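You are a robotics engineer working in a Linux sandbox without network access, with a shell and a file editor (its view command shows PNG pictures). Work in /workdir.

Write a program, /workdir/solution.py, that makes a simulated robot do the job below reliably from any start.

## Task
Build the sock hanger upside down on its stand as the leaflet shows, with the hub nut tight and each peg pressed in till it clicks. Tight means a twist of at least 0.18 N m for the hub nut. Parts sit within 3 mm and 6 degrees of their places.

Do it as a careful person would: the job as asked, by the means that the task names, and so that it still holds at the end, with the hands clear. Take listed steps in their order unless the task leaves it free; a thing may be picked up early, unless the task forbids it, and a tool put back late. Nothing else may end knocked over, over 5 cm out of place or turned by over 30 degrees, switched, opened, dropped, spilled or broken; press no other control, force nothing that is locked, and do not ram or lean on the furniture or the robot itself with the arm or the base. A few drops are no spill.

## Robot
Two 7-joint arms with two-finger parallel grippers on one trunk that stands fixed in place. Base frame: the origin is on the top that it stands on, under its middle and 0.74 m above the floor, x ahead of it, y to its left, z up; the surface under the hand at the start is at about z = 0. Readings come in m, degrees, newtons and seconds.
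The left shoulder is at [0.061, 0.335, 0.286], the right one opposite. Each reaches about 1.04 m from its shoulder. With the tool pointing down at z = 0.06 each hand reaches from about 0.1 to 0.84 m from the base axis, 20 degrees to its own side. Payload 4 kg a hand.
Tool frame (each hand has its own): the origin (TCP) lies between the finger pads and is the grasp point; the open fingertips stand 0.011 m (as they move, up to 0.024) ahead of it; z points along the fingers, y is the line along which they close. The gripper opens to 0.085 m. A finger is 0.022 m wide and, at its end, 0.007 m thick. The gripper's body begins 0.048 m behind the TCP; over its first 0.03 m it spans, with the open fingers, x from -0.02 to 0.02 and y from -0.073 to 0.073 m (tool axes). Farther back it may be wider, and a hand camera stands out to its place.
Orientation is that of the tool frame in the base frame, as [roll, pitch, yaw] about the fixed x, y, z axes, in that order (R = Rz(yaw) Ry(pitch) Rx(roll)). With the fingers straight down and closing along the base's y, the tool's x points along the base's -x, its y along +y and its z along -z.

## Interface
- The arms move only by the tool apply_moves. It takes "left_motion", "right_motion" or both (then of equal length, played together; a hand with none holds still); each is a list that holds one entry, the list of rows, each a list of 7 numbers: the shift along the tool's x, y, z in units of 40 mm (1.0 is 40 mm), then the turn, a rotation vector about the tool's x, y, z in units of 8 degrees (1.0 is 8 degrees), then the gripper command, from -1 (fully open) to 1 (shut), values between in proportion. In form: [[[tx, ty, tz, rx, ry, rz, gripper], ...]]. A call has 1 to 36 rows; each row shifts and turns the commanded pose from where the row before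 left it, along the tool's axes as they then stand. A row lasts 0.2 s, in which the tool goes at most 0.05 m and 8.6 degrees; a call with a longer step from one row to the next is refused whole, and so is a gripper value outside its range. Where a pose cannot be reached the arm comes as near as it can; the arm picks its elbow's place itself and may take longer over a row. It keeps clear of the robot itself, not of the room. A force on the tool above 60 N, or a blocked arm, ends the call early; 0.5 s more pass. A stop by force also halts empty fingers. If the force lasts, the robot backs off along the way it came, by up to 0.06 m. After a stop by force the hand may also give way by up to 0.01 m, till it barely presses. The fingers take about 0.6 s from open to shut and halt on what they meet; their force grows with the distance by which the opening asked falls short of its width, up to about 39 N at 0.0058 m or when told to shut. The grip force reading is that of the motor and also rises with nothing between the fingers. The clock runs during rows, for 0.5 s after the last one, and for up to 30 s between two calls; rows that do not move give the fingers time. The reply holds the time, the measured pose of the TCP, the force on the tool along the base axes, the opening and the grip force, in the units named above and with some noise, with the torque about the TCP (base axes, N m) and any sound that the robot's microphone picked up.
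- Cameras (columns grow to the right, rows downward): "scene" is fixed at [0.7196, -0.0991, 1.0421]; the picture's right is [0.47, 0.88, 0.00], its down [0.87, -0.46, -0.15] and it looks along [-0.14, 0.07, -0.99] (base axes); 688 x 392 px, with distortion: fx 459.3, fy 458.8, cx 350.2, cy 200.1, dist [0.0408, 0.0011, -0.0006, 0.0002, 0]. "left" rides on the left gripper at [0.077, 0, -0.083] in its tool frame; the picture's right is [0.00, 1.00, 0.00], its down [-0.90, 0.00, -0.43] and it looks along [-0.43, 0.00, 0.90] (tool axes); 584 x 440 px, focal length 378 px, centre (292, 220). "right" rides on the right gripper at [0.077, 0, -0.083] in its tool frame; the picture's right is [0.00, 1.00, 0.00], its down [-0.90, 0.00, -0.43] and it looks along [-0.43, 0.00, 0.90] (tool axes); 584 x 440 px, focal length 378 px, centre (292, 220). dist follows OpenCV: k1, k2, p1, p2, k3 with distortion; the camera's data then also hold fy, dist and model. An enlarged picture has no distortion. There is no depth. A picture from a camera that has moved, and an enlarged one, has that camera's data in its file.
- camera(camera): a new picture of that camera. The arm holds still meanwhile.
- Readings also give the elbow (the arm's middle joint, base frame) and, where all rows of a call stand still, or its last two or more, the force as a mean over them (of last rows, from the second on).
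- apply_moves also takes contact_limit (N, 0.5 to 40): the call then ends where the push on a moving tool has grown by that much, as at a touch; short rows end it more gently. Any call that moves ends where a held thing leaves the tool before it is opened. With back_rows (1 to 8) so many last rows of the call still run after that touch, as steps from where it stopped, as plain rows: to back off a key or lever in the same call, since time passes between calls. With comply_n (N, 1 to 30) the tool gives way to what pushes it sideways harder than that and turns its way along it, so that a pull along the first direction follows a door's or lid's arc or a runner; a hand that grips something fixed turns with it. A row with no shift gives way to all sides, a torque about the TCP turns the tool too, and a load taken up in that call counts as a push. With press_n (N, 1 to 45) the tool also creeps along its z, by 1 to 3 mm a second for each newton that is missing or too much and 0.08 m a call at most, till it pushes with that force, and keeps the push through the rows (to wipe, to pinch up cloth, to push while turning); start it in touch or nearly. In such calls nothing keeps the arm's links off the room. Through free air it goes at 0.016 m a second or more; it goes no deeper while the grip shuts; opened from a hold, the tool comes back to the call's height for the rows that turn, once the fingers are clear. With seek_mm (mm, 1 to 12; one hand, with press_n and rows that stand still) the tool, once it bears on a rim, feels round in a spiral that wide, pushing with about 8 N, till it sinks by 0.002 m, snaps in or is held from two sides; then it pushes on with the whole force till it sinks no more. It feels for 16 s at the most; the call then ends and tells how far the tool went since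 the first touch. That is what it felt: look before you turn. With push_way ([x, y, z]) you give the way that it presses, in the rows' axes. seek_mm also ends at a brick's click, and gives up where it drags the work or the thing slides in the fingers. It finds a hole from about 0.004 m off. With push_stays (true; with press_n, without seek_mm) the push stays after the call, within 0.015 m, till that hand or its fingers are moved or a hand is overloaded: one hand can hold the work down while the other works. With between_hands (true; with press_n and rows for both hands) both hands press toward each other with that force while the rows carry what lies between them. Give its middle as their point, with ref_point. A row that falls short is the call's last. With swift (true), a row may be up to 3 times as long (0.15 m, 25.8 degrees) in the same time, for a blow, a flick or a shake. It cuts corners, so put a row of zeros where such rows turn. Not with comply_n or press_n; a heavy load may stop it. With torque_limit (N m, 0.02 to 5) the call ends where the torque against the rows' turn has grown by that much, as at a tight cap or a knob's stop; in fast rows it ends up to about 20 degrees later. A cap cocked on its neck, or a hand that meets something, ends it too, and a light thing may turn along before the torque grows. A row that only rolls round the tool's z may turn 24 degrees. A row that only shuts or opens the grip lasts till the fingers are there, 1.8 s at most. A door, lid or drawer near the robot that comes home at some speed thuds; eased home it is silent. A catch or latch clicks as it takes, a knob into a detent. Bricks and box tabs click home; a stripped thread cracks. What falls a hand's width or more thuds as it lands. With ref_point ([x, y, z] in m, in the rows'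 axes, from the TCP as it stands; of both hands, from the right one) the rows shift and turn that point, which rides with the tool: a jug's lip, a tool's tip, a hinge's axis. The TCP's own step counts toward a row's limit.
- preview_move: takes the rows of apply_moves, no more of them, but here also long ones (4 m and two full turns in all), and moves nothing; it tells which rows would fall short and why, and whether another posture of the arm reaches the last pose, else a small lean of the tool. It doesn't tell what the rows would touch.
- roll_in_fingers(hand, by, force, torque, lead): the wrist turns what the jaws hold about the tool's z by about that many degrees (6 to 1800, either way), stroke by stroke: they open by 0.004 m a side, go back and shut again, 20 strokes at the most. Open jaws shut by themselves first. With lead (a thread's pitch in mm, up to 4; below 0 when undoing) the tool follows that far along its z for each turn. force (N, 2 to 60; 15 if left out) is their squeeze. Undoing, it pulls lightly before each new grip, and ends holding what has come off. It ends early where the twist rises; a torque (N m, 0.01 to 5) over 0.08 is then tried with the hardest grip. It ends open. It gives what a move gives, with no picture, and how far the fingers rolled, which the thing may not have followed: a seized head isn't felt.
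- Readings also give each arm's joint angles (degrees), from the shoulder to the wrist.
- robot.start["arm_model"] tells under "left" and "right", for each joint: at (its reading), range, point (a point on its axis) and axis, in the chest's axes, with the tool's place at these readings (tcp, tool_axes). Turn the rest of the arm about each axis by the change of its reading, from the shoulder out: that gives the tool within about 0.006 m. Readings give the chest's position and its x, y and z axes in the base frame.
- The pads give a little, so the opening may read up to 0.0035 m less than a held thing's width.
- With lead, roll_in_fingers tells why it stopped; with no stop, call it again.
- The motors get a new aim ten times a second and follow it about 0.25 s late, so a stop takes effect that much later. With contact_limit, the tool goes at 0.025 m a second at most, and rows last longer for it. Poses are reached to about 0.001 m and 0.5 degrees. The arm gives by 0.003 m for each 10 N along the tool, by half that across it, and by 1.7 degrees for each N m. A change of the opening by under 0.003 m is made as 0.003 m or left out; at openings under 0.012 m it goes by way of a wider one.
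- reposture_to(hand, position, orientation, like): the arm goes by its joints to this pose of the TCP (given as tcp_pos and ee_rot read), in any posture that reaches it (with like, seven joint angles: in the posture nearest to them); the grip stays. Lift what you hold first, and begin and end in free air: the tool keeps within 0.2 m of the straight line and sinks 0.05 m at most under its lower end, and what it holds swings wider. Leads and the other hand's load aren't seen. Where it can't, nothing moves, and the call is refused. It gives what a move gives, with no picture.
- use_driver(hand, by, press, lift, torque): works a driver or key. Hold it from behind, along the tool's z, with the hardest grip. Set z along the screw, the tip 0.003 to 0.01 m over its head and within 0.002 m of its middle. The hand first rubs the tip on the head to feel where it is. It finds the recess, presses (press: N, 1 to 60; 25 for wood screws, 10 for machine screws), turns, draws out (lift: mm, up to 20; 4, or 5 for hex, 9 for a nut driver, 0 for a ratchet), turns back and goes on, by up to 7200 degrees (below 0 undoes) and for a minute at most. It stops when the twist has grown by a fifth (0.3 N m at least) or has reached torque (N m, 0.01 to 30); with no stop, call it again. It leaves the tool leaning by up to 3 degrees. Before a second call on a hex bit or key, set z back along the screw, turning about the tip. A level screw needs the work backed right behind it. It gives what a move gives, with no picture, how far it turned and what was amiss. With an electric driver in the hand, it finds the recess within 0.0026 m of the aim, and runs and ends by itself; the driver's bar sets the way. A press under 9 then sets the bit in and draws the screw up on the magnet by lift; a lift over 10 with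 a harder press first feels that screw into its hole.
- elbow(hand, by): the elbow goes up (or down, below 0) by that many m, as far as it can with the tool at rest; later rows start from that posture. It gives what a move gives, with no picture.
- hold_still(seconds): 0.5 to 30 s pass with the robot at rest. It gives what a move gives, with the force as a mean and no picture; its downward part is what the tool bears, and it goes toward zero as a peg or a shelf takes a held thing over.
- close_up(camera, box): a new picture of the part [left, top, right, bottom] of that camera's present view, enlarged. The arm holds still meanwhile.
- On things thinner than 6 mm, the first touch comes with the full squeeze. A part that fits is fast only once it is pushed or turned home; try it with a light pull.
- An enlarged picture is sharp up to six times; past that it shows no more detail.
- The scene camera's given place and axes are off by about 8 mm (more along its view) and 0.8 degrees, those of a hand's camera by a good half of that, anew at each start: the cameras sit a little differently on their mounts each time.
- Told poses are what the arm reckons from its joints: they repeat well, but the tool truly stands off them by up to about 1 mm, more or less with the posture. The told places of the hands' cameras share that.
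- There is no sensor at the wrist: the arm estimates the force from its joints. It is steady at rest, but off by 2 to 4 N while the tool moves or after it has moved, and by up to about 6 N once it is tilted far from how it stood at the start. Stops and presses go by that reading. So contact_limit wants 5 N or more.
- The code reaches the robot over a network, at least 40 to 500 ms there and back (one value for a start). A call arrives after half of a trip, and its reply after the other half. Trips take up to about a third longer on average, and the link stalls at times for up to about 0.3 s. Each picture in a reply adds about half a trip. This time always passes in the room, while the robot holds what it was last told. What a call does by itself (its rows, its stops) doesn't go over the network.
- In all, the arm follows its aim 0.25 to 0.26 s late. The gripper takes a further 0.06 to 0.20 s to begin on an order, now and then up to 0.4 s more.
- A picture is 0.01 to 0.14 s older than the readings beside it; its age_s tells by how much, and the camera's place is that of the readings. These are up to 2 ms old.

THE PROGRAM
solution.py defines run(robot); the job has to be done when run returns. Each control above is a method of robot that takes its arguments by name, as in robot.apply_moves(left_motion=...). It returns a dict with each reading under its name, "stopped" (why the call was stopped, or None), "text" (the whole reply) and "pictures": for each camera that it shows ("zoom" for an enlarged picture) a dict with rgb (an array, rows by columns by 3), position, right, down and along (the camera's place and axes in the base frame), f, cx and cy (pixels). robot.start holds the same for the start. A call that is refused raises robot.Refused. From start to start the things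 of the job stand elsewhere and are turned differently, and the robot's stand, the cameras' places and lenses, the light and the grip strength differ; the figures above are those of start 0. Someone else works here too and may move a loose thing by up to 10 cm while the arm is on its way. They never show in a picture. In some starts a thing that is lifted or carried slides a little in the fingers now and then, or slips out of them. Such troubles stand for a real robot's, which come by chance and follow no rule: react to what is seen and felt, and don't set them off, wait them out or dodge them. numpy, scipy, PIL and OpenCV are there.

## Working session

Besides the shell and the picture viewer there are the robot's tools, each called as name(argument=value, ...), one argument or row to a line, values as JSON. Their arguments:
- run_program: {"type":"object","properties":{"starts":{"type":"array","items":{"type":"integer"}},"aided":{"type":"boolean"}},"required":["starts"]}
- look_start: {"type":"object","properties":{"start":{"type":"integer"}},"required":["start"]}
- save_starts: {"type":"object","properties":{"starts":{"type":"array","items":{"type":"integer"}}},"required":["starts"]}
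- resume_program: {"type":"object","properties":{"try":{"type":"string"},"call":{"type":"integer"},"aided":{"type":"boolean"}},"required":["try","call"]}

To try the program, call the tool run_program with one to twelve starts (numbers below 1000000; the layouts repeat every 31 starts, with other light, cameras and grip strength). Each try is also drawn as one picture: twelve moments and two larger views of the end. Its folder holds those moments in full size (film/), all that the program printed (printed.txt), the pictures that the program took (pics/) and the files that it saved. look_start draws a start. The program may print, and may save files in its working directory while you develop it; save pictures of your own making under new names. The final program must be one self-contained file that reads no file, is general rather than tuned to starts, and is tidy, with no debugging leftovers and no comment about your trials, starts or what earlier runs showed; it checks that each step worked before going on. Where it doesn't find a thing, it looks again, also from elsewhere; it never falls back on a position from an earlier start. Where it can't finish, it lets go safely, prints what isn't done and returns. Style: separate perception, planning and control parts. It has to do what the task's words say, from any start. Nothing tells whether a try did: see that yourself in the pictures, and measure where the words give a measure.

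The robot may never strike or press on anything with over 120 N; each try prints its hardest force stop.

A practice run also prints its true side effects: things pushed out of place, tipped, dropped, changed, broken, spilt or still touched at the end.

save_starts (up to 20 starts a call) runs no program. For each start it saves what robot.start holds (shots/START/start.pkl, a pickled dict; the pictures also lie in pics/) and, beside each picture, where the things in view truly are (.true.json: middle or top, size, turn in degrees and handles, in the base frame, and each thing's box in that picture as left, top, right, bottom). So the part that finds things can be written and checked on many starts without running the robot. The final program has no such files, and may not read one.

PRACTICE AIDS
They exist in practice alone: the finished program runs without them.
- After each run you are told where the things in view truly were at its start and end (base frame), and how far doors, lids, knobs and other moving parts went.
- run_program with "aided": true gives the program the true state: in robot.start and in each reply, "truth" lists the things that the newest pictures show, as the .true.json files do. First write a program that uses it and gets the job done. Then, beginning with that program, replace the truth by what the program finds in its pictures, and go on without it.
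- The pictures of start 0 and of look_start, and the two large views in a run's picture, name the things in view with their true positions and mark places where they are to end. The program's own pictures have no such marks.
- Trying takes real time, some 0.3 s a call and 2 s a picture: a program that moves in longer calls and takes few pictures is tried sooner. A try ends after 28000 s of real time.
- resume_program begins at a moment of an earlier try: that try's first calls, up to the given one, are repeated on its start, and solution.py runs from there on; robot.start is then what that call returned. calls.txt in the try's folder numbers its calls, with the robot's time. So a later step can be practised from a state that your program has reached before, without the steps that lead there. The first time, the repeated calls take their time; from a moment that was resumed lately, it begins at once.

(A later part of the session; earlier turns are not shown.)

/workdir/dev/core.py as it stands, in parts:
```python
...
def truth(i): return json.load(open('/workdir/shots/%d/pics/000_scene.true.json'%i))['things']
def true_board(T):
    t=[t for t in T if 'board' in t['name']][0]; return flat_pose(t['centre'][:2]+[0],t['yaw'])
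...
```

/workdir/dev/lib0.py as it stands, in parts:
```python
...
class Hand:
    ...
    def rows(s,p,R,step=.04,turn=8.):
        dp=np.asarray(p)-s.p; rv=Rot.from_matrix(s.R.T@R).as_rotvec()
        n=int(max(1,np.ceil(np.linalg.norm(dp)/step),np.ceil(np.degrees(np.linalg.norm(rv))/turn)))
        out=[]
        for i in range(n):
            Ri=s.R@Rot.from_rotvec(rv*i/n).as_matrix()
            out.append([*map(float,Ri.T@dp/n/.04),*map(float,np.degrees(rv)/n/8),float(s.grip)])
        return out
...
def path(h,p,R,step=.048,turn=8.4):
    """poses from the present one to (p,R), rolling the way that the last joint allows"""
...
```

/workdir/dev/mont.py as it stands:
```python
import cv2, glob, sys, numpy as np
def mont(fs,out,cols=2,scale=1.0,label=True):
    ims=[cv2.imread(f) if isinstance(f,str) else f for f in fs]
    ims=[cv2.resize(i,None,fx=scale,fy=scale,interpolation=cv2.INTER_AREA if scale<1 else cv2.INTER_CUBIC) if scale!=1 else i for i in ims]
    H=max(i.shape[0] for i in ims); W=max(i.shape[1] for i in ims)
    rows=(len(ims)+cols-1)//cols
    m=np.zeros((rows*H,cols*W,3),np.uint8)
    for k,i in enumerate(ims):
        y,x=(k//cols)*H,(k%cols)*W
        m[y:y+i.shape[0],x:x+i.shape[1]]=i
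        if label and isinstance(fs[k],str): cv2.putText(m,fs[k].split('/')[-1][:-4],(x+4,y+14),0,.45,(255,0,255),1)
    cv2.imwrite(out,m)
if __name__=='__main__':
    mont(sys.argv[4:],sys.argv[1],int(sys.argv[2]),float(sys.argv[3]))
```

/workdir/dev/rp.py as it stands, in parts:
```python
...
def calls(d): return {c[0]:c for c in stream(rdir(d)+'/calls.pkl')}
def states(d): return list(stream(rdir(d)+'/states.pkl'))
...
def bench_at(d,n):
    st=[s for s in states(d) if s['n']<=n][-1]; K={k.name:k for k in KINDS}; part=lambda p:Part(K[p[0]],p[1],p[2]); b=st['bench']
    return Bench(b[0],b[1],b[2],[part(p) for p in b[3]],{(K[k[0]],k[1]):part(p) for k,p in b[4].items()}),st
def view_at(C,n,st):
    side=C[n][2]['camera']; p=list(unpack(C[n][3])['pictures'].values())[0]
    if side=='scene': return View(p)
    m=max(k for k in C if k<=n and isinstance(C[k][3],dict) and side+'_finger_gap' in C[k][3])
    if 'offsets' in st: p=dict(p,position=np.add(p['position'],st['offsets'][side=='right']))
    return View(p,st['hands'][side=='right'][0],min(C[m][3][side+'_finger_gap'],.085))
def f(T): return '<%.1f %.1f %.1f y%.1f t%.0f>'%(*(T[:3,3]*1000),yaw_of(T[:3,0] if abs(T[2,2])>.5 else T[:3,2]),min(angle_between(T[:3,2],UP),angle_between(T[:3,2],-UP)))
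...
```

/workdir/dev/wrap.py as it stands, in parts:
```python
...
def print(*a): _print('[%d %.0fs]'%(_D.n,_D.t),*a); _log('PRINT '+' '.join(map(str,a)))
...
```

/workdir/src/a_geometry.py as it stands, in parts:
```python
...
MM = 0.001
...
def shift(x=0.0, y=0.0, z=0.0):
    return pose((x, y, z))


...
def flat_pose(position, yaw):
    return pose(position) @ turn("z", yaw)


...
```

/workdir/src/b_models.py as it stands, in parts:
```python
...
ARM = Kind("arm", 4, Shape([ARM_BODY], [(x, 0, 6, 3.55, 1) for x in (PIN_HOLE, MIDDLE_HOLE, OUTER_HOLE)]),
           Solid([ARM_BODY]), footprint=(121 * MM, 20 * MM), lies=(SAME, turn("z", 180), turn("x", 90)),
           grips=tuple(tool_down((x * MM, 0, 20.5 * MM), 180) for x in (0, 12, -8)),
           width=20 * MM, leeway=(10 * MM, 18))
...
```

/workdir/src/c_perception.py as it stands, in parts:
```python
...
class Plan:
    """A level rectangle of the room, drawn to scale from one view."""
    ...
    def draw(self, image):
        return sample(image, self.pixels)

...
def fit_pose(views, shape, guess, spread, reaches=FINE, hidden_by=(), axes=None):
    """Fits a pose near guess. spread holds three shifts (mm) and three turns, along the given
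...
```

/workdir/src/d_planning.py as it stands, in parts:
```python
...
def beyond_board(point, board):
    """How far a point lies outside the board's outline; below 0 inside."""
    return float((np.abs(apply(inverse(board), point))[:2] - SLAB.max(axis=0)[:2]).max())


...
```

View /workdir/runs/026_start28/film.png

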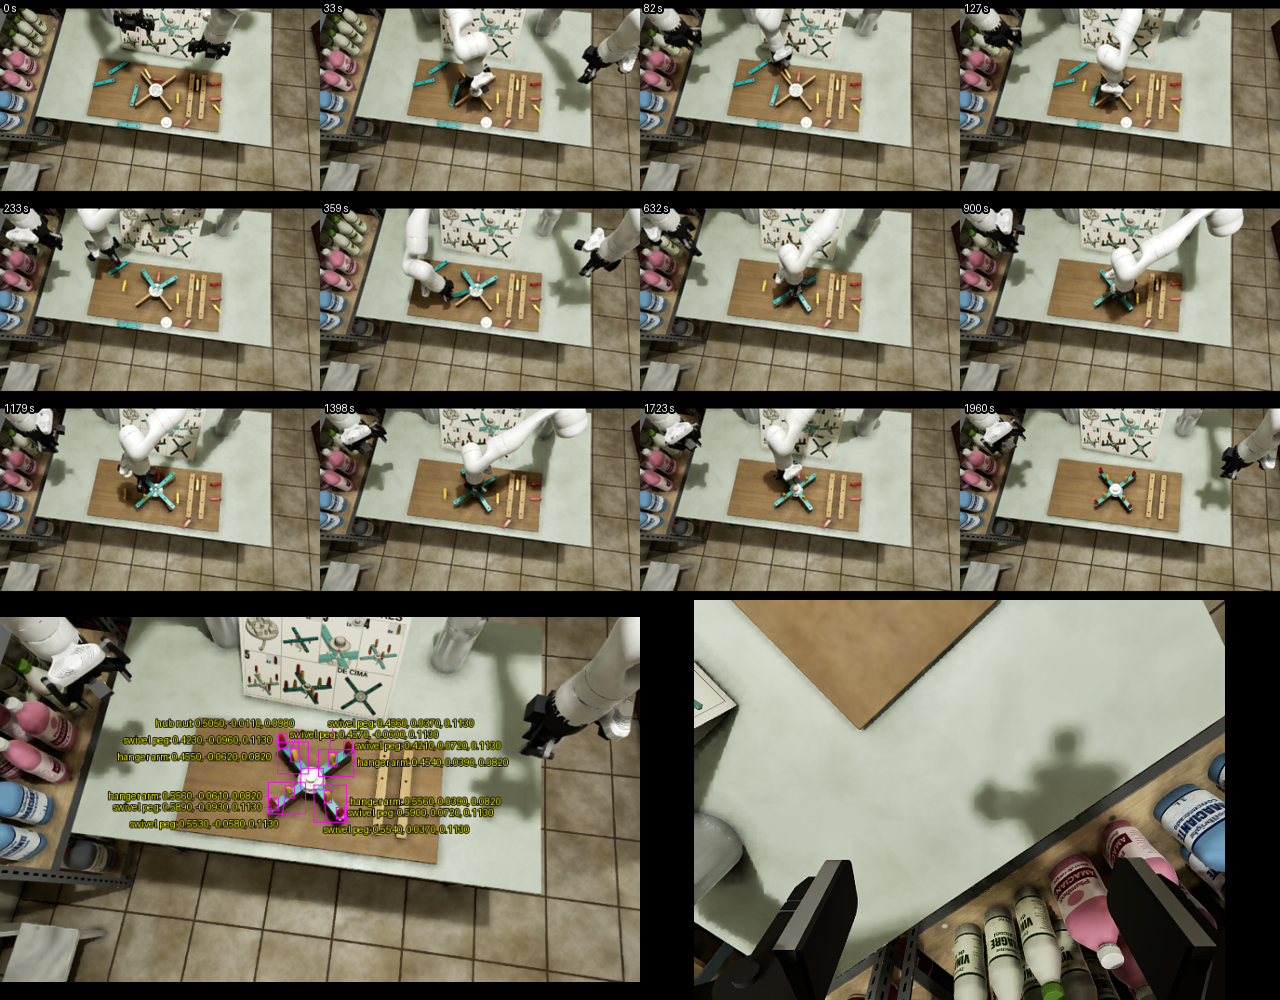

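```bash
cd /workdir; dev/tr 026_start28 0 222 170 | grep -E 'inspect|PRINT|plan_grasp|put_aside|find_parts.*arm|fit_load' | cut -c1-200 | head -70; python - <<'E'
import sys; sys.path.insert(0,'/workdir/dev')
from rp import *
for d in ('026_start25','026_start28'):
    s=[s for s in states(d) if s['tight']][0]; print(d,[f(p) for p in s['doubts'][0]],np.round(s['doubts'][1],3))
E
```

```text
 20 39.8 plan_grasp -> Grasp(<654.5 66.2 41.5 y-59.8 t0> o42 w28 c0.7)
 20 39.8 plan_grasp -> Grasp(<654.5 66.2 41.5 y-59.8 t0> o42 w28 c0.7)
 20 39.8 plan_grasp -> Grasp(<510.4 110.9 39.6 y6.2 t3> o26 w12 c0.3)
 20 39.8 plan_grasp -> Grasp(<522.2 112.1 39.4 y6.2 t3> o21 w12 c0.7)
 20 39.8 plan_grasp -> None
 20 39.8 plan_grasp -> None
 20 39.8 plan_grasp -> None
 20 39.8 plan_grasp -> None
 20 39.8 inspect (right, red<424.5 -6.6 19.1 y96.2 t87> s0.80)
 23 45.8 inspect -> red<428.0 -12.4 19.5 y-83.3 t86> s0.85
 23 45.8 plan_grasp -> None
 23 45.8 plan_grasp -> None
 23 45.8 plan_grasp -> Grasp(<424.4 -18.3 43.8 y-83.3 t11> o21 w12 c6.5)
 29 57.6 put_aside (right)
 29 57.6 plan_put_aside -> <397.2 -8.6 44.0 y180.0 t3>
 33 67.3 plan_grasp -> None
 33 67.3 plan_grasp -> None
 34 71.6 inspect (left, yellow<396.9 -73.8 19.6 y-142.1 t86> s0.94)
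 36 75.3 find_parts -> (arm<503.5 -121.2 18.8 y174.7 t0> s0.50, arm<386.8 -238.6 18.8 y138.7 t0> s0.34, hub nut<320.1 -177.3 12.8 y90.7 t0> s0.46, yellow<391.3 -77.7 18.9
 37 75.3 inspect -> yellow<396.3 -73.6 19.3 y-142.1 t88> s0.88
 37 75.3 plan_grasp -> None
 37 75.3 plan_grasp -> None
 37 75.3 plan_grasp -> Grasp(<371.8 -92.8 40.0 y37.8 t12> o30 w16 c4.6)
 45 90.6 put_aside (left)
 45 90.6 plan_put_aside -> <453.4 -187.4 40.4 y0.0 t11>
 51 101.8 find_parts -> (arm<533.5 -126.5 19.0 y174.6 t0> s0.75, hub nut<326.8 -60.7 13.0 y90.6 t0> s0.47, yellow<514.9 113.1 19.1 y-173.4 t87> s0.83, yellow<415.8 214.5 
 51 101.8 plan_grasp -> Grasp(<326.8 -60.7 41.5 y-59.4 t0> o42 w28 c0.0)
 51 101.8 plan_grasp -> Grasp(<326.8 -60.7 41.5 y-59.4 t0> o42 w28 c0.0)
 53 106.6 find_parts -> (arm<535.6 -123.9 18.9 y174.6 t0> s0.87, yellow<424.0 214.9 19.0 y-179.4 t87> s0.81, yellow<515.1 117.5 19.0 y-167.4 t87> s0.77, red<402.3 -5.3 19
 55 111.5 find_parts -> (arm<686.3 -121.8 19.2 y90.7 t0> s0.58, arm<510.3 -121.9 19.2 y174.7 t0> s0.45, hub nut<650.1 67.8 13.2 y90.7 t0> s0.51, yellow<489.1 -192.1 19.3 
 57 120.6 find_parts -> (arm<532.4 -128.6 18.4 y174.6 t0> s0.72, arm<359.1 -198.5 18.4 y132.6 t0> s0.36, hub nut<652.2 68.7 12.4 y90.6 t0> s0.54, yellow<489.2 -197.5 18.5
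 70 142.6 inspect (right, arm<535.6 -123.9 18.9 y174.6 t0> s0.87)
 72 147.3 find_parts -> (arm<532.4 -124.3 19.0 y174.2 t0> s0.87, arm<360.7 -214.9 19.0 y150.2 t0> s0.33, yellow<484.6 -190.4 19.1 y-179.8 t87> s0.83, red<388.2 -12.0 19.1
 73 147.3 find_parts -> (arm<576.4 -126.1 90.0 y174.2 t0> s0.44, arm<476.6 -198.5 90.0 y150.2 t0> s0.37, yellow<530.5 -166.3 90.1 y-179.8 t87> s0.53)
 73 147.3 inspect -> arm<533.0 -123.9 18.3 y-6.0 t0> s0.99
 73 147.3 plan_grasp -> Grasp(<527.8 -123.4 40.7 y174.0 t14> o34 w20 c3.6)
 82 181.7 fit_load -> (Load(arm [0.3, 0.0, 26.0, -0.3, -166.9, -0.1] w20), 0.8294)
 90 191.9 PRINT Fitted arm 1 of 4.
 90 191.9 inspect (right, arm<481.7 -304.4 19.0 y114.2 t0> s0.77)
 92 195.4 find_parts -> (arm<380.5 -236.4 19.1 y132.1 t0> s0.85, arm<480.7 -302.1 19.1 y114.1 t0> s0.66, yellow<484.4 -181.9 19.2 y174.1 t87> s0.83)
 93 195.4 inspect -> arm<482.2 -302.8 18.3 y-68.4 t1> s1.00
 93 195.4 plan_grasp -> Grasp(<482.0 -302.9 39.3 y111.6 t1> o34 w20 c1.2)
103 217.4 fit_load -> (Load(arm [-0.1, -0.2, 20.9, -0.1, -179.7, -0.1] w20), 0.9195)
109 224.8 PRINT Fitted arm 2 of 4.
110 228.4 inspect (left, arm<384.0 -238.7 18.3 y-46.4 t0> s0.97)
113 234.0 find_parts -> (arm<383.5 -237.5 19.1 y132.5 t0> s0.86, yellow<485.0 -182.3 19.2 y174.5 t87> s0.83)
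114 234.0 inspect -> arm<385.2 -238.6 18.8 y-45.9 t1> s1.00
114 234.0 plan_grasp -> Grasp(<385.0 -238.5 39.8 y134.1 t1> o34 w20 c2.7)
120 248.2 PRINT Trying again: the arm slipped out of the left hand.
122 254.5 inspect (right, arm<697.1 -127.7 19.0 y90.2 t0> s0.82)
124 257.9 find_parts -> (arm<696.2 -128.5 19.0 y90.2 t0> s0.83)
125 257.9 inspect -> arm<695.3 -130.5 6.9 y91.8 t3> s0.97
125 257.9 plan_grasp -> Grasp(<696.4 -130.7 31.9 y-88.2 t3> o29 w20 c3.7)
133 280.2 PRINT Trying again: the arm slipped out of the right hand.
134 281.4 inspect (right, arm<561.5 -68.0 90.0 y-65.6 t0> s0.72)
136 282.9 find_parts -> (arm<528.4 -90.0 18.7 y108.2 t0> s0.62, arm<390.9 -242.5 18.7 y126.2 t0> s0.62, yellow<486.7 -194.2 18.8 y-179.8 t87> s0.75)
137 282.9 find_parts -> (arm<532.4 -88.0 89.7 y108.2 t0> s0.54, arm<418.6 -176.4 89.7 y132.2 t0> s0.49, yellow<496.5 -142.2 89.8 y-179.8 t87> s0.69)
137 282.9 inspect -> arm<522.6 -57.8 22.2 y17.6 t87> s0.54
137 282.9 plan_grasp -> Grasp(<539.9 -118.8 41.2 y111.3 t29> o26 w12 c6.8)
139 303.9 PRINT Trying again: the arm has moved.
139 303.9 inspect (right, arm<522.6 -57.8 22.2 y17.6 t87> s0.54)
142 311.4 find_parts -> (arm<526.4 -82.2 18.7 y108.2 t0> s0.71, hub nut<653.8 64.3 12.7 y90.2 t0> s0.60, yellow<515.7 117.4 18.8 y-167.8 t87> s0.83)
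143 311.4 find_parts -> (arm<528.3 -78.2 89.7 y108.2 t0> s0.65, yellow<528.0 33.4 89.8 y-167.8 t87> s0.52)
143 311.4 inspect -> arm<532.9 -97.7 82.7 y106.3 t2> s0.58
143 311.4 plan_grasp -> Grasp(<533.4 -97.1 103.7 y-73.7 t2> o34 w20 c0.2)
152 335.2 PRINT Trying again: the fingers missed the arm.
152 335.2 inspect (right, arm<532.9 -98.5 82.7 y106.5 t2> s0.58)
154 337.2 find_parts -> (arm<526.2 -82.3 18.8 y108.1 t0> s0.76, yellow<484.5 -188.4 18.9 y-179.9 t87> s0.93, yellow<513.8 117.3 18.9 y-167.9 t87> s0.81, red<392.1 -2.8 18
155 337.2 find_parts -> (arm<532.3 -92.3 89.8 y108.1 t0> s0.77, yellow<528.0 41.3 89.9 y-167.9 t87> s0.64, yellow<504.5 -182.4 89.9 y-179.9 t87> s0.62, red<438.2 -46.7 89
155 337.2 inspect -> arm<520.0 -76.5 23.5 y18.6 t88> s0.55
026_start25 ['<470.2 -75.6 19.0 y102.1 t0>', '<524.4 -225.5 19.0 y-155.9 t0>', '<388.1 -23.8 19.0 y102.1 t0>'] [0.    0.068 0.    0.204]
026_start28 ['<535.0 -121.2 19.0 y173.5 t0>', '<481.5 -300.8 19.0 y113.5 t0>', '<386.0 -233.9 19.0 y131.5 t0>'] [0.    0.    0.161 0.118]
```

```bash
cd /workdir; dev/tr 026_start28 115 135 190 | cut -c1-230; dev/tr 026_start28 155 200 170 | grep -E 'inspect|PRINT|plan_grasp|put_aside|fit_load|locate|feel|shut'| cut -c1-150; cd dev; python rp.py 026_start28 136 137 142 143 154 155
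```

```text
115 242.2 # L mv23 +8.2s <384.2 -238.7 68.0 y134.2 t1> g34.4 F[1, 0, -1] q51,62,-26,53,24,69,153 
116 242.2 # close_up left box=(52, 32, 546, 404)
116 242.2 fit_pose -> (<384.9 -239.1 18.7 y-46.0 t1>, 0.8624)
117 243.9 # L mv2 +1.7s <384.5 -238.9 56.7 y134.3 t1> g34.4 F[1, 1, -1] q52,63,-24,53,23,68,154 
117 243.9 approach -> <384.7 -239.0 39.7 y134.0 t1>
118 245.8 # L mv2 cl=6 +1.9s <384.1 -239.4 39.6 y134.3 t0> g34.0 F[0, 0, -1] q52,64,-23,54,23,66,154 
118 245.8 feel -> -7.452e-05
119 247.1 # L mv1 +1.3s <384.1 -239.5 39.8 y134.3 t1> g20.4 F[0, 0, -1] q52,64,-23,54,23,66,154 
119 247.1 shut_on -> True
120 248.2 # L mv2 +1.1s <384.2 -239.5 68.3 y134.3 t1> g0.0 F[0, 1, -1] q52,62,-24,52,23,69,154 stopped=stopped in row 2 (left hand): the held thing left the tool; the commanded pose is now t
120 248.2 PRINT Trying again: the arm slipped out of the left hand.
121 249.5 # L mv1 +1.3s <384.3 -239.5 68.6 y134.3 t1> g14.0 F[1, 1, -1] q52,62,-24,52,23,69,154 
121 249.5 fit (arm, 2)
122 254.5 # L mv19 +5.0s <448.9 419.9 329.6 y-119.9 t0> g14.0 q-12,12,2,88,-1,79,134 
122 254.5 inspect (right, arm<697.1 -127.7 19.0 y90.2 t0> s0.82)
123 257.9 # R mv12 +3.4s <695.9 -128.6 136.2 y90.5 t1> g85.3 F[-1, 0, -2] q18,59,-0,42,1,80,73 
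124 257.9 # camera right
124 257.9 fit_pose -> (<503.9 -9.0 0.0 y90.2 t0>, 0.7379)
124 257.9 find_parts -> (arm<696.2 -128.5 19.0 y90.2 t0> s0.83)
125 257.9 # close_up right box=(133, 43, 486, 309)
125 257.9 locate -> arm<695.3 -130.5 6.9 y91.8 t3> s0.97
125 257.9 inspect -> arm<695.3 -130.5 6.9 y91.8 t3> s0.97
125 257.9 pick (right, arm<695.3 -130.5 6.9 y91.8 t3> s0.97)
125 257.9 plan_grasp -> Grasp(<696.4 -130.7 31.9 y-88.2 t3> o29 w20 c3.7)
125 257.9 approach (right, arm<695.3 -130.5 6.9 y91.8 t3> s0.97, <696.4 -130.7 31.9 y-88.2 t3>, 0.029)
126 266.2 # R mv23 +8.3s <696.0 -131.6 57.4 y-88.0 t3> g28.8 F[0, 1, 0] q27,67,32,44,-31,78,-92 
127 266.2 # close_up right box=(70, 41, 549, 403)
127 266.2 fit_pose -> (<695.6 -130.9 6.8 y91.8 t3>, 0.7834)
128 267.9 # R mv2 +1.7s <695.4 -131.9 45.7 y-87.9 t3> g28.8 F[0, 0, -1] q27,67,32,45,-31,76,-92 
129 269.2 # R mv2 +1.3s <697.8 -132.8 47.6 y-88.4 t3> g28.8 F[0, -1, 2] q27,67,32,44,-31,77,-92 
129 269.2 approach -> <696.7 -131.1 31.8 y-88.2 t3>
130 270.9 # R mv2 cl=6 +1.7s <697.3 -132.9 30.4 y-88.4 t3> g28.8 F[-2, 2, -1] q27,68,32,45,-31,75,-92 
130 270.9 feel -> -0.0001997
131 272.3 # R mv1 +1.4s <697.5 -132.8 30.9 y-88.4 t3> g20.0 F[-2, 2, 0] q27,68,32,45,-31,75,-92 
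131 272.3 shut_on -> True
132 273.6 # R mv2 +1.3s <697.9 -132.9 58.6 y-88.4 t3> g20.0 F[0, 1, 0] q26,67,32,43,-30,78,-93 
132 273.6 line_up (right, 2)
133 280.2 # R mv31 +6.6s <561.6 -69.5 136.0 y114.4 t0> g0.0 F[-2, 0, 0] q21,44,-12,74,9,63,80 stopped=stopped in row 29 (right hand): the held thing left the tool; the commanded pose is now 
133 280.2 PRINT Trying again: the arm slipped out of the right hand.
134 281.4 # R mv1 +1.2s <561.9 -69.5 136.3 y114.3 t0> g14.0 F[-1, 1, 0] q21,44,-12,74,9,63,80 
134 281.4 fit (arm, 2)
134 281.4 inspect (right, arm<561.5 -68.0 90.0 y-65.6 t0> s0.72)
135 282.9 # R mv3 +1.5s <561.7 -70.3 209.0 y114.3 t0> g85.3 F[-2, -2, 1] q21,40,-13,68,8,73,81 
155 337.2 locate -> arm<531.5 -88.1 80.0 y108.2 t4> s0.55
155 337.2 locate -> arm<520.0 -76.5 23.5 y18.6 t88> s0.55
155 337.2 locate -> yellow<483.8 -188.0 19.4 y179.0 t85> s0.94
155 337.2 inspect -> arm<520.0 -76.5 23.5 y18.6 t88> s0.55
155 337.2 plan_grasp -> Grasp(<537.8 -132.6 47.4 y-70.9 t13> o26 w12 c3.9)
161 364.8 feel -> -0.0003133
162 366.2 shut_on -> False
164 368.7 PRINT Trying again: the fingers missed the arm.
164 368.7 inspect (right, arm<384.4 -239.6 19.0 y-45.7 t0> s0.72)
167 370.9 locate -> arm<383.7 -238.5 18.3 y-45.0 t1> s1.00
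167 370.9 inspect -> arm<383.7 -238.5 18.3 y-45.0 t1> s1.00
167 370.9 plan_grasp -> Grasp(<383.5 -238.6 39.3 y135.0 t1> o34 w20 c2.1)
173 385.2 feel -> -0.00011
174 386.7 shut_on -> True
177 390.9 fit_load -> (Load(arm [0.4, -0.6, 21.3, -0.1, -180.0, -0.0] w20), 0.8471)
181 397.0 feel -> 0.001902
184 399.5 PRINT Fitted arm 3 of 4.
184 399.5 inspect (right, arm<519.7 -77.2 23.5 y19.3 t88> s0.55)
187 405.9 locate -> arm<542.6 -139.9 95.3 y30.9 t89> s0.98
187 405.9 locate -> arm<516.7 -103.4 18.0 y-59.2 t0> s0.98
187 405.9 inspect -> arm<516.7 -103.4 18.0 y-59.2 t0> s0.98
187 405.9 plan_grasp -> Grasp(<546.9 -154.3 40.6 y-59.2 t14> o34 w20 c3.7)
193 426.8 feel -> -0.0003874
194 428.1 shut_on -> True
195 429.3 PRINT Trying again: the arm needs another grip.
195 429.3 put_aside (right)
195 429.3 plan_put_aside -> <584.7 -287.3 39.7 y-90.0 t14>
198 435.5 feel -> 0.0132
200 437.9 inspect (right, arm<585.0 -227.1 19.3 y-89.8 t0> s1.00)
```

View /workdir/pics/m.png

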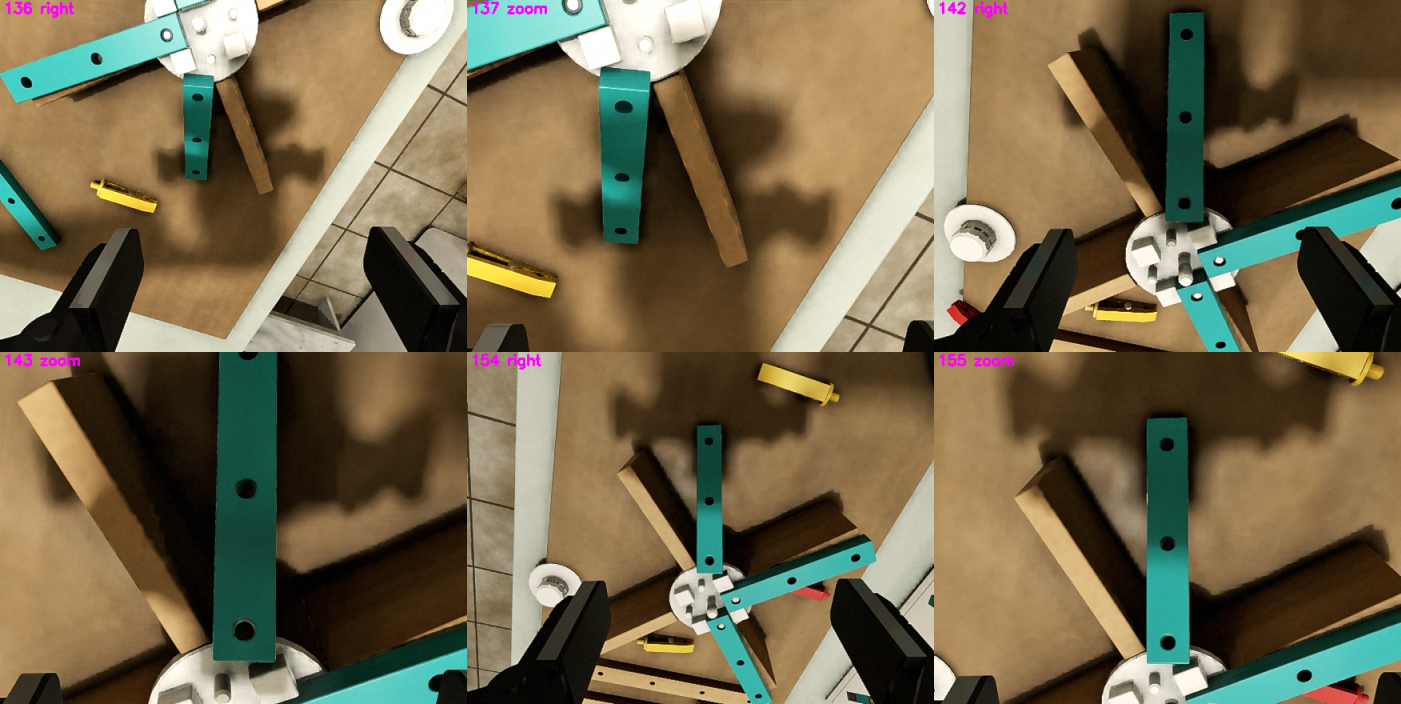

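```bash
cd /workdir; dev/tr 026_start25 100 215 170 | grep -E 'inspect|PRINT|close_up|lay_arm|line_up' | cut -c1-130; dev/tr 026_start25 289 481 170 | grep -E 'PRINT|turn_arm|take_nut|press_peg|press ->|draw_peg|hand_over|lay_arm|check_the|clear_the|put_aside \(|screw' | cut -c1-130
```

```text
100 192.8 inspect (right, yellow<503.2 158.1 19.7 y132.2 t87> s0.73)
105 200.8 # close_up right box=(167, 91, 436, 294)
105 200.8 inspect -> yellow<412.3 115.1 19.5 y-146.9 t88> s0.79
110 225.4 # close_up left box=(152, 108, 444, 328)
118 233.9 # close_up left box=(153, 111, 442, 329)
118 233.9 inspect (left, arm<393.2 -19.8 19.2 y102.2 t0> s0.89)
121 237.2 # close_up left box=(125, 44, 471, 304)
121 237.2 inspect -> arm<392.1 -17.0 19.1 y-77.9 t1> s0.99
123 259.3 # close_up left box=(47, 12, 550, 391)
127 264.1 line_up (left, 0)
129 271.0 # close_up left box=(0, 0, 584, 440)
129 271.0 line_up -> <448.7 156.7 104.1 y-50.0 t12>
129 271.0 lay_arm (left, 0, <448.7 156.7 104.1 y-50.0 t12>)
135 277.2 # close_up left box=(21, 0, 574, 416)
135 277.2 lay_arm -> True
135 277.2 PRINT Fitted arm 1 of 4.
136 279.7 inspect (right, arm<474.4 -67.4 19.3 y101.1 t1> s0.97)
139 283.5 # close_up right box=(143, 69, 470, 316)
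139 283.5 inspect -> arm<474.2 -67.6 18.5 y100.8 t1> s1.00
141 291.7 # close_up right box=(83, 78, 526, 411)
141 291.7 PRINT Trying again: the arm has moved.
142 294.8 inspect (left, arm<474.2 -67.6 18.5 y100.8 t1> s1.00)
147 300.5 # close_up left box=(126, 44, 470, 304)
147 300.5 inspect -> arm<406.2 -98.6 19.1 y109.4 t1> s0.99
149 303.7 # close_up left box=(64, 45, 536, 400)
155 310.5 line_up (left, 1)
157 314.8 # close_up left box=(0, 0, 584, 440)
157 314.8 line_up -> <449.4 42.9 104.7 y40.0 t1>
157 314.8 lay_arm (left, 1, <449.4 42.9 104.7 y40.0 t1>)
163 320.6 # close_up left box=(6, 0, 584, 434)
163 320.6 lay_arm -> True
163 320.6 PRINT Fitted arm 2 of 4.
164 323.5 inspect (right, arm<527.2 -219.3 19.0 y-155.9 t0> s0.84)
167 326.9 # close_up right box=(137, 65, 469, 314)
167 326.9 inspect -> arm<528.3 -217.8 18.1 y24.2 t0> s0.98
169 334.1 # close_up right box=(86, 82, 529, 415)
175 340.9 line_up (right, 2)
178 350.0 # close_up right box=(0, 0, 584, 440)
178 350.0 line_up -> <550.6 35.2 102.9 y129.8 t0>
178 350.0 lay_arm (right, 2, <550.6 35.2 102.9 y129.8 t0>)
184 355.8 # close_up right box=(37, 0, 579, 408)
184 355.8 lay_arm -> True
184 355.8 PRINT Fitted arm 3 of 4.
184 355.8 inspect (right, arm<705.1 -127.1 19.0 y96.1 t0> s0.82)
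187 357.9 # close_up right box=(137, 66, 466, 314)
187 357.9 inspect -> arm<704.5 -129.2 6.5 y93.1 t2> s0.98
189 365.2 # close_up right box=(90, 77, 531, 410)
195 371.8 line_up (right, 3)
197 374.9 # close_up right box=(0, 0, 584, 440)
197 374.9 line_up -> <559.1 136.4 102.8 y-140.1 t1>
197 374.9 lay_arm (right, 3, <559.1 136.4 102.8 y-140.1 t1>)
204 381.9 # close_up right box=(37, 0, 577, 406)
204 381.9 lay_arm -> True
204 381.9 PRINT Fitted arm 4 of 4.
208 389.9 inspect (left, hub nut<670.5 298.9 13.0 y90.1 t0> s0.64)
211 393.2 # close_up left box=(156, 69, 436, 280)
211 393.2 inspect -> hub nut<670.0 299.2 12.4 y91.1 t25> s0.81
213 398.3 # close_up left box=(161, 132, 434, 338)
289 662.9 PRINT Trying again: no loose yellow peg lies where one was expected.
289 662.9 clear_the_stand ()
309 703.4 hand_over (right, left)
319 723.8 press_peg (left, 3, <554.5 139.6 148.4 y44.7 t2>)
325 731.3 press -> False
328 735.1 press -> False
329 735.1 draw_peg_out (left, 3)
332 737.5 draw_peg_out -> True
332 737.5 press_peg -> False
334 738.5 press_peg (left, 3, <555.2 140.5 147.3 y45.7 t1>)
341 747.3 press -> False
344 751.0 press -> False
345 751.0 draw_peg_out (left, 3)
348 753.4 draw_peg_out -> True
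348 753.4 PRINT Undoing the nut: arm 4 lies upside down.
348 753.4 put_aside (left)
352 761.9 take_nut_off ()
360 849.4 screw -> 
367 929.8 screw -> 
374 957.8 screw -> it has come off its thread and is still held
376 959.5 put_aside (left)
380 967.9 clear_the_stand ()
388 991.0 turn_arm_over (3)
397 1004.0 hand_over (left, right)
408 1029.9 lay_arm (right, 3, <548.6 143.3 104.9 y-130.1 t1>)
415 1037.6 lay_arm -> True
427 1054.9 check_the_arms ()
458 1097.3 check_the_arms -> False
458 1097.3 check_the_arms ()
460 1099.3 check_the_arms -> True
478 1170.2 screw -> 
481 1172.3 PRINT Fitted hub nut 1 of 1.
```

```bash
cd /workdir/dev; python - <<'E'
from rp import *
d='026_start25'; C=calls(d); rows=[]
for n,P in ((121,(392.1,-17,19.1,-77.9)),(167,(528.3,-217.8,18.1,24.2)),(187,(704.5,-129.2,6.5,93.1)),(184,None),(204,None),(415,None)):
    bench,st=bench_at(d,n); v=view_at(C,n,st)
    if P is None:
        b2,_=bench_at(d,n+1 if n!=415 else 416); place=b2.fitted[ARM,2 if n==184 else 3].pose
    else: place=flat_pose(np.array(P[:3])*MM,P[3])
    place,s=fit_pose([v],ARM.shape,place,(2,2,2,2,2,2))
    im=Plan(v,place@shift(z=6*MM),.066,.014,.1*MM).draw(v.tones); im=np.clip(im*230/np.percentile(im,98),0,255)[:,:,::-1].astype(np.uint8).copy()
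    cv2.putText(im,str(n),(4,20),0,.7,(255,0,255),2); rows.append(im[20:-20])
cv2.imwrite('/workdir/pics/m.png',np.vstack(rows))
E
```

```text
(no output)
```

View /workdir/pics/m.png

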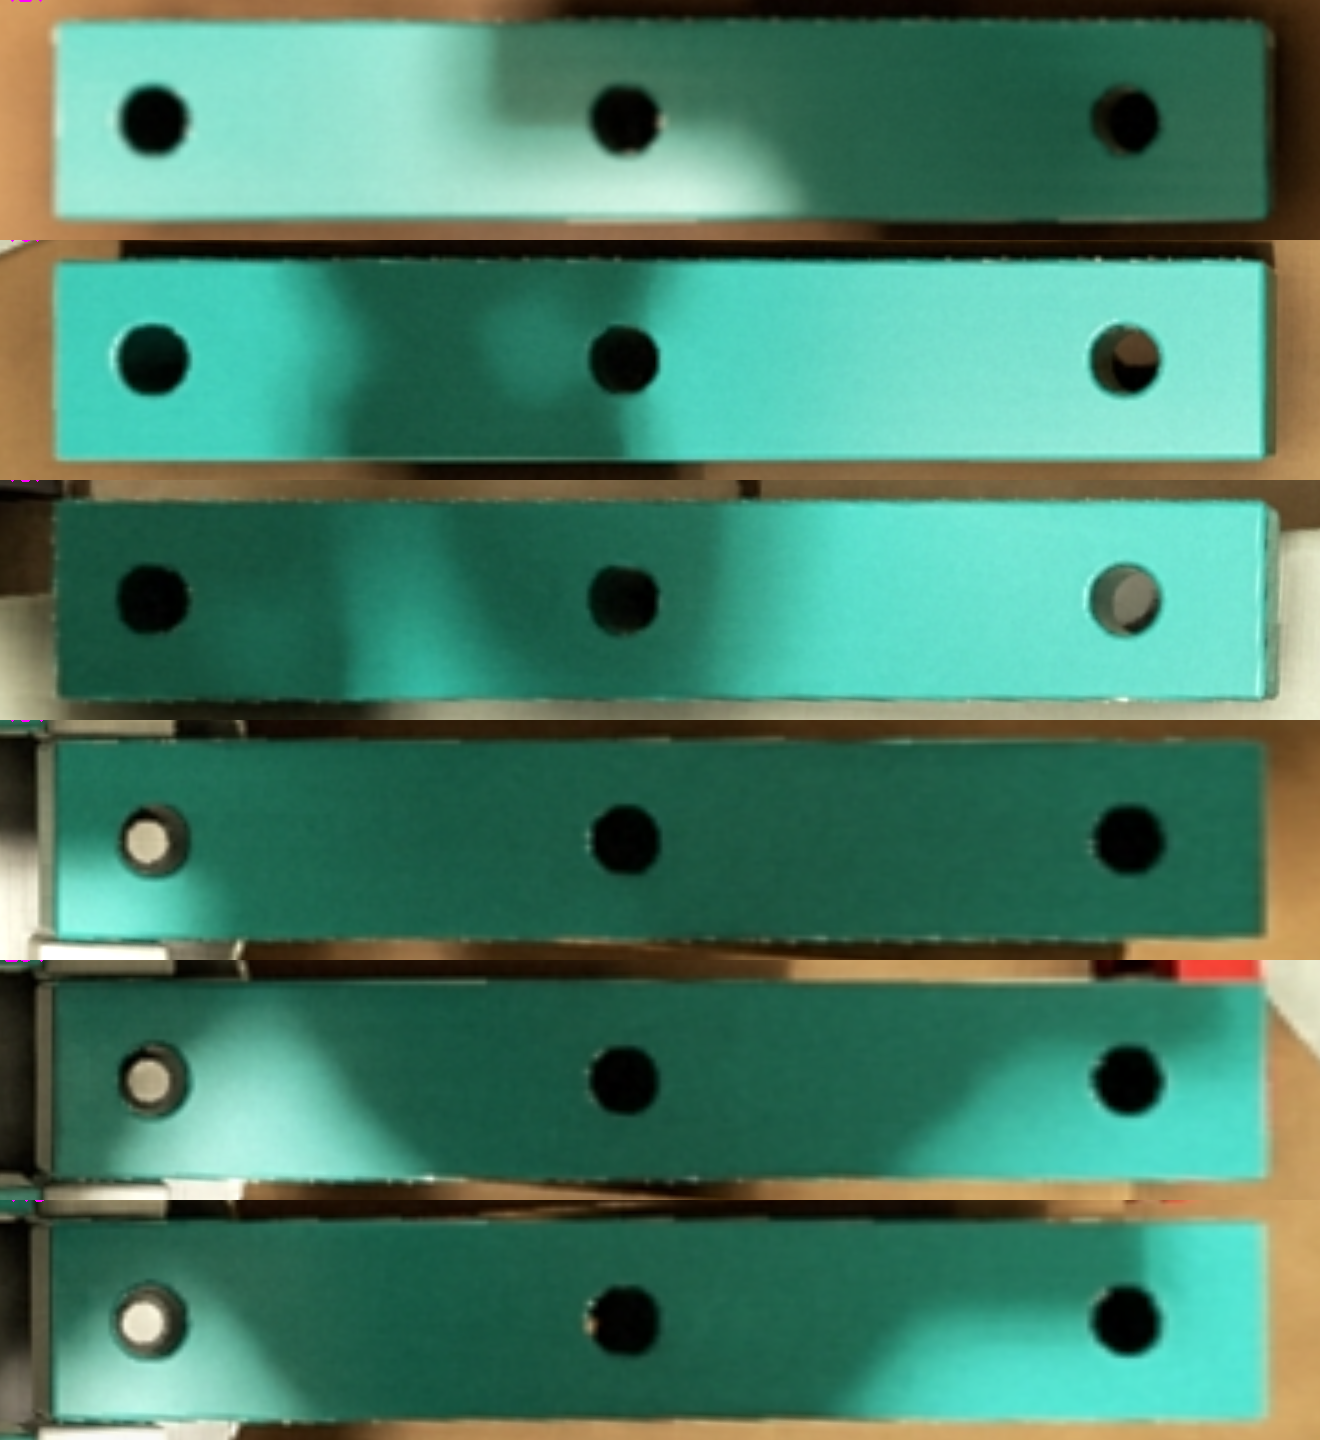

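```bash
cd /workdir; ls shots | tr '\n' ' '; grep -l "upside" runs/0*/printed.txt | while read p; do echo $p $(grep -c upside $p) $(grep -m1 upside $p); done; cd dev; python - <<'E'
from core import *
for i in sorted(map(int,os.listdir('/workdir/shots'))):
    T=truth(i); b=true_board(T)
    for t in T:
        if 'arm' in t['name'] and (abs(t['centre'][2]-.018)>.0015 or beyond_board(t['centre'],b)>-.005): print(i,t['centre'],t['yaw'],'beyond %.0f'%(beyond_board(t['centre'],b)*1e3),t.get('size'))
print(T[0])
E
```

```text
0 1 10 11 2 3 4 5 6 7 8 9 runs/014_start0/printed.txt 1 [234 463s] Undoing the nut: arm 4 lies upside down.
runs/019_start0/printed.txt 1 [239 498s] Undoing the nut: arm 3 lies upside down.
runs/024_start16/printed.txt 1 [412 964s] Undoing the nut: arm 3 lies upside down.
runs/024_start18/printed.txt 1 [530 1386s] Undoing the nut: arm 3 lies upside down.
runs/026_start25/printed.txt 1 [348 753s] Undoing the nut: arm 4 lies upside down.
runs/026_start28/printed.txt 1 [391 940s] Undoing the nut: arm 4 lies upside down.
0 [0.696, -0.295, 0.006] 90.0 beyond 26 [0.121, 0.02, 0.012]
3 [0.665, -0.145, 0.018] 106.0 beyond -5 [0.121, 0.02, 0.012]
{'name': 'hanger arm', 'centre': [0.585, -0.164, 0.018], 'size': [0.121, 0.02, 0.012], 'yaw': -117.0, 'tilt': 0, 'foot_top_z': [0.012, 0.024], 'box': [256, 173, 288, 220]}
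```

```bash
cd /workdir; dev/tr 026_start29 95 290 170 | grep -E 'inspect|PRINT|plan_grasp|put_aside|fit_load|locate|hand_over|hold_out|plan_hand|line_up|feel|lay_arm' | cut -c1-140
```

```text
 95 182.6 lay_arm -> True
 95 182.6 PRINT Fitted arm 2 of 4.
 97 187.9 inspect (right, arm<682.0 -262.7 19.0 y90.2 t0> s0.72)
100 190.5 locate -> arm<681.6 -264.5 11.1 y3.3 t84> s0.98
100 190.5 locate -> hub nut<605.1 -327.3 12.3 y90.0 t0> s0.72
100 190.5 inspect -> arm<681.6 -264.5 11.1 y3.3 t84> s0.98
100 190.5 plan_grasp -> Grasp(<687.4 -318.1 36.6 y-86.7 t6> o26 w12 c4.1)
106 203.7 feel -> 0.001032
108 206.1 PRINT Trying again: the arm needs another grip.
108 206.1 put_aside (right)
108 206.1 plan_put_aside -> <604.0 -427.6 48.3 y-45.0 t0>
110 211.5 feel -> 0.01397
112 213.9 inspect (right, arm<565.8 -389.0 24.1 y44.9 t90> s1.00)
115 215.8 locate -> arm<587.7 -408.4 23.8 y45.0 t89> s0.97
115 215.8 locate -> hub nut<605.2 -326.3 12.1 y90.6 t0> s0.66
115 215.8 inspect -> arm<587.7 -408.4 23.8 y45.0 t89> s0.97
115 215.8 plan_grasp -> Grasp(<605.9 -426.1 45.8 y-45.0 t2> o26 w12 c0.9)
119 227.2 feel -> -0.0004804
121 229.4 PRINT Trying again: the arm needs another grip.
121 229.4 put_aside (right)
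121 229.4 plan_put_aside -> <582.7 -408.0 42.7 y-45.0 t0>
123 233.2 feel -> 0.0157
125 235.4 inspect (right, arm<564.9 -390.4 25.6 y45.2 t90> s1.00)
128 237.3 locate -> arm<564.7 -389.0 24.5 y45.3 t90> s0.94
128 237.3 locate -> hub nut<605.3 -326.3 12.1 y90.4 t0> s0.66
128 237.3 inspect -> arm<564.7 -389.0 24.5 y45.3 t90> s0.94
128 237.3 plan_grasp -> Grasp(<582.5 -406.7 46.8 y-44.7 t2> o26 w12 c1.0)
133 249.8 feel -> -0.0001015
135 252.3 PRINT Trying again: the arm needs another grip.
135 252.3 put_aside (right)
135 252.3 plan_put_aside -> <582.7 -408.0 43.1 y-45.0 t0>
138 257.2 feel -> 0.01719
140 259.5 inspect (right, arm<564.5 -390.0 27.0 y45.2 t90> s1.00)
143 261.4 locate -> arm<563.7 -391.8 22.6 y43.7 t90> s0.99
143 261.4 locate -> hub nut<605.1 -326.7 12.1 y90.6 t0> s0.65
143 261.4 inspect -> arm<563.7 -391.8 22.6 y43.7 t90> s0.99
143 261.4 plan_grasp -> Grasp(<581.6 -410.4 44.0 y-46.3 t1> o26 w12 c0.9)
148 274.1 feel -> -0.0001135
150 276.4 PRINT Trying again: the arm needs another grip.
150 276.4 put_aside (right)
150 276.4 plan_put_aside -> <582.5 -408.3 43.0 y-45.0 t0>
152 280.2 feel -> 0.01348
154 282.7 inspect (right, arm<367.4 -344.4 19.1 y126.3 t0> s0.77)
157 284.7 locate -> arm<366.8 -344.0 18.9 y128.5 t1> s0.97
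157 284.7 inspect -> arm<366.8 -344.0 18.9 y128.5 t1> s0.97
157 284.7 plan_grasp -> Grasp(<366.6 -343.7 40.0 y-51.5 t1> o34 w20 c1.5)
162 292.8 feel -> 0.0005777
164 295.2 line_up (right, 2)
166 301.3 fit_load -> (Load(arm [-0.4, 0.2, 22.3, -0.0, 178.4, 0.1] w20), 0.7419)
166 301.3 line_up -> <550.3 -164.8 104.9 y130.4 t2>
166 301.3 lay_arm (right, 2, <550.3 -164.8 104.9 y130.4 t2>)
170 306.9 feel -> 0.002129
173 309.1 lay_arm -> True
173 309.1 PRINT Fitted arm 3 of 4.
173 309.1 inspect (right, arm<564.1 -389.3 23.5 y45.0 t90> s1.00)
176 311.5 locate -> arm<564.5 -389.5 22.8 y45.4 t89> s1.00
176 311.5 locate -> hub nut<605.5 -326.2 12.1 y89.0 t1> s0.65
176 311.5 inspect -> arm<564.5 -389.5 22.8 y45.4 t89> s1.00
176 311.5 plan_grasp -> Grasp(<546.5 -371.2 44.3 y135.4 t1> o26 w12 c1.1)
182 325.1 feel -> -0.001009
184 327.5 hand_over (right, left)
184 327.5 hold_out (right, left)
184 327.5 plan_handover -> (<478.0 -343.8 114.1 y179.6 t45>, <-34.0 20.5 20.2 y-90.0 t90>)
187 336.9 fit_load -> (Load(arm [-26.8, -0.0, 21.9, -90.4, -1.0, -1.5] w12), 0.882)
187 336.9 hold_out -> <513.0 -313.4 112.7 y-1.1 t45>
190 345.4 feel -> 0.0002381
194 351.9 line_up (left, 3)
196 357.4 fit_load -> (Load(arm [-7.7, 0.5, 21.6, 1.0, 179.0, 0.2] w20), 0.6733)
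196 357.4 line_up -> <553.7 -68.9 104.6 y-140.3 t1>
196 357.4 lay_arm (left, 3, <553.7 -68.9 104.6 y-140.3 t1>)
201 364.0 feel -> 0.00965
204 367.9 feel -> 0.008727
209 374.3 feel -> 0.008678
212 378.2 feel -> 0.008827
216 383.3 feel -> 0.007827
217 384.4 lay_arm -> False
217 384.4 line_up (left, 3)
219 385.4 fit_load -> (Load(arm [-7.3, 0.3, 22.0, -0.4, -179.2, -0.3] w20), 0.6791)
219 385.4 line_up -> <553.5 -69.2 104.8 y-139.9 t1>
219 385.4 lay_arm (left, 3, <553.5 -69.2 104.8 y-139.9 t1>)
224 392.3 feel -> 0.009635
227 396.2 feel -> 0.009535
230 400.0 feel -> 0.009835
233 404.0 feel -> 0.009235
236 407.8 feel -> 0.008835
237 408.9 lay_arm -> False
237 408.9 line_up (left, 3)
239 409.9 fit_load -> (Load(arm [-7.8, 0.4, 22.4, -0.4, -178.3, -0.3] w20), 0.6824)
239 409.9 line_up -> <553.0 -69.9 105.1 y-139.9 t2>
239 409.9 lay_arm (left, 3, <553.0 -69.9 105.1 y-139.9 t2>)
243 415.6 feel -> 0.009035
246 419.5 feel -> 0.009135
249 423.4 feel -> 0.008635
252 427.3 feel -> 0.008835
255 431.3 feel -> 0.007235
256 432.4 lay_arm -> False
256 432.4 PRINT Trying again: the arm does not go onto its seat.
256 432.4 put_aside (left)
256 432.4 plan_put_aside -> <415.5 -290.5 40.0 y179.8 t2>
258 439.9 feel -> 0.0124
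263 451.7 inspect (right, arm<559.8 -64.0 89.8 y40.3 t0> s0.72)
266 454.6 locate -> arm<528.6 -220.2 92.5 y-177.8 t15> s0.44
266 454.6 locate -> red<501.6 -13.5 18.9 y-91.5 t86> s0.90
266 454.6 PRINT Trying again: no loose arm lies where one was expected.
266 454.6 inspect (right, arm<424.4 -290.0 18.1 y-0.1 t0> s1.00)
269 468.9 locate -> arm<423.3 -290.7 18.7 y-179.9 t1> s0.99
269 468.9 inspect -> arm<423.3 -290.7 18.7 y-179.9 t1> s0.99
269 468.9 plan_grasp -> Grasp(<423.1 -290.6 39.7 y0.1 t1> o34 w20 c0.9)
275 478.1 feel -> 3.367e-05
277 480.4 line_up (right, 3)
279 485.7 fit_load -> (Load(arm [0.1, -0.1, 22.2, 0.4, 179.8, -0.0] w20), 0.8059)
279 485.7 line_up -> <559.4 -63.6 104.0 y-139.9 t0>
279 485.7 lay_arm (right, 3, <559.4 -63.6 104.0 y-139.9 t0>)
282 490.2 feel -> 0.003346
285 492.5 lay_arm -> True
285 492.5 PRINT Fitted arm 4 of 4.
287 495.2 inspect (right, hub nut<606.0 -326.2 11.9 y89.0 t1> s0.65)
290 499.3 locate -> hub nut<605.4 -326.7 12.0 y90.9 t0> s0.71
290 499.3 inspect -> hub nut<605.4 -326.7 12.0 y90.9 t0> s0.71
290 499.3 plan_grasp -> Grasp(<605.4 -326.7 40.5 y0.9 t0> o42 w28 c0.0)
```

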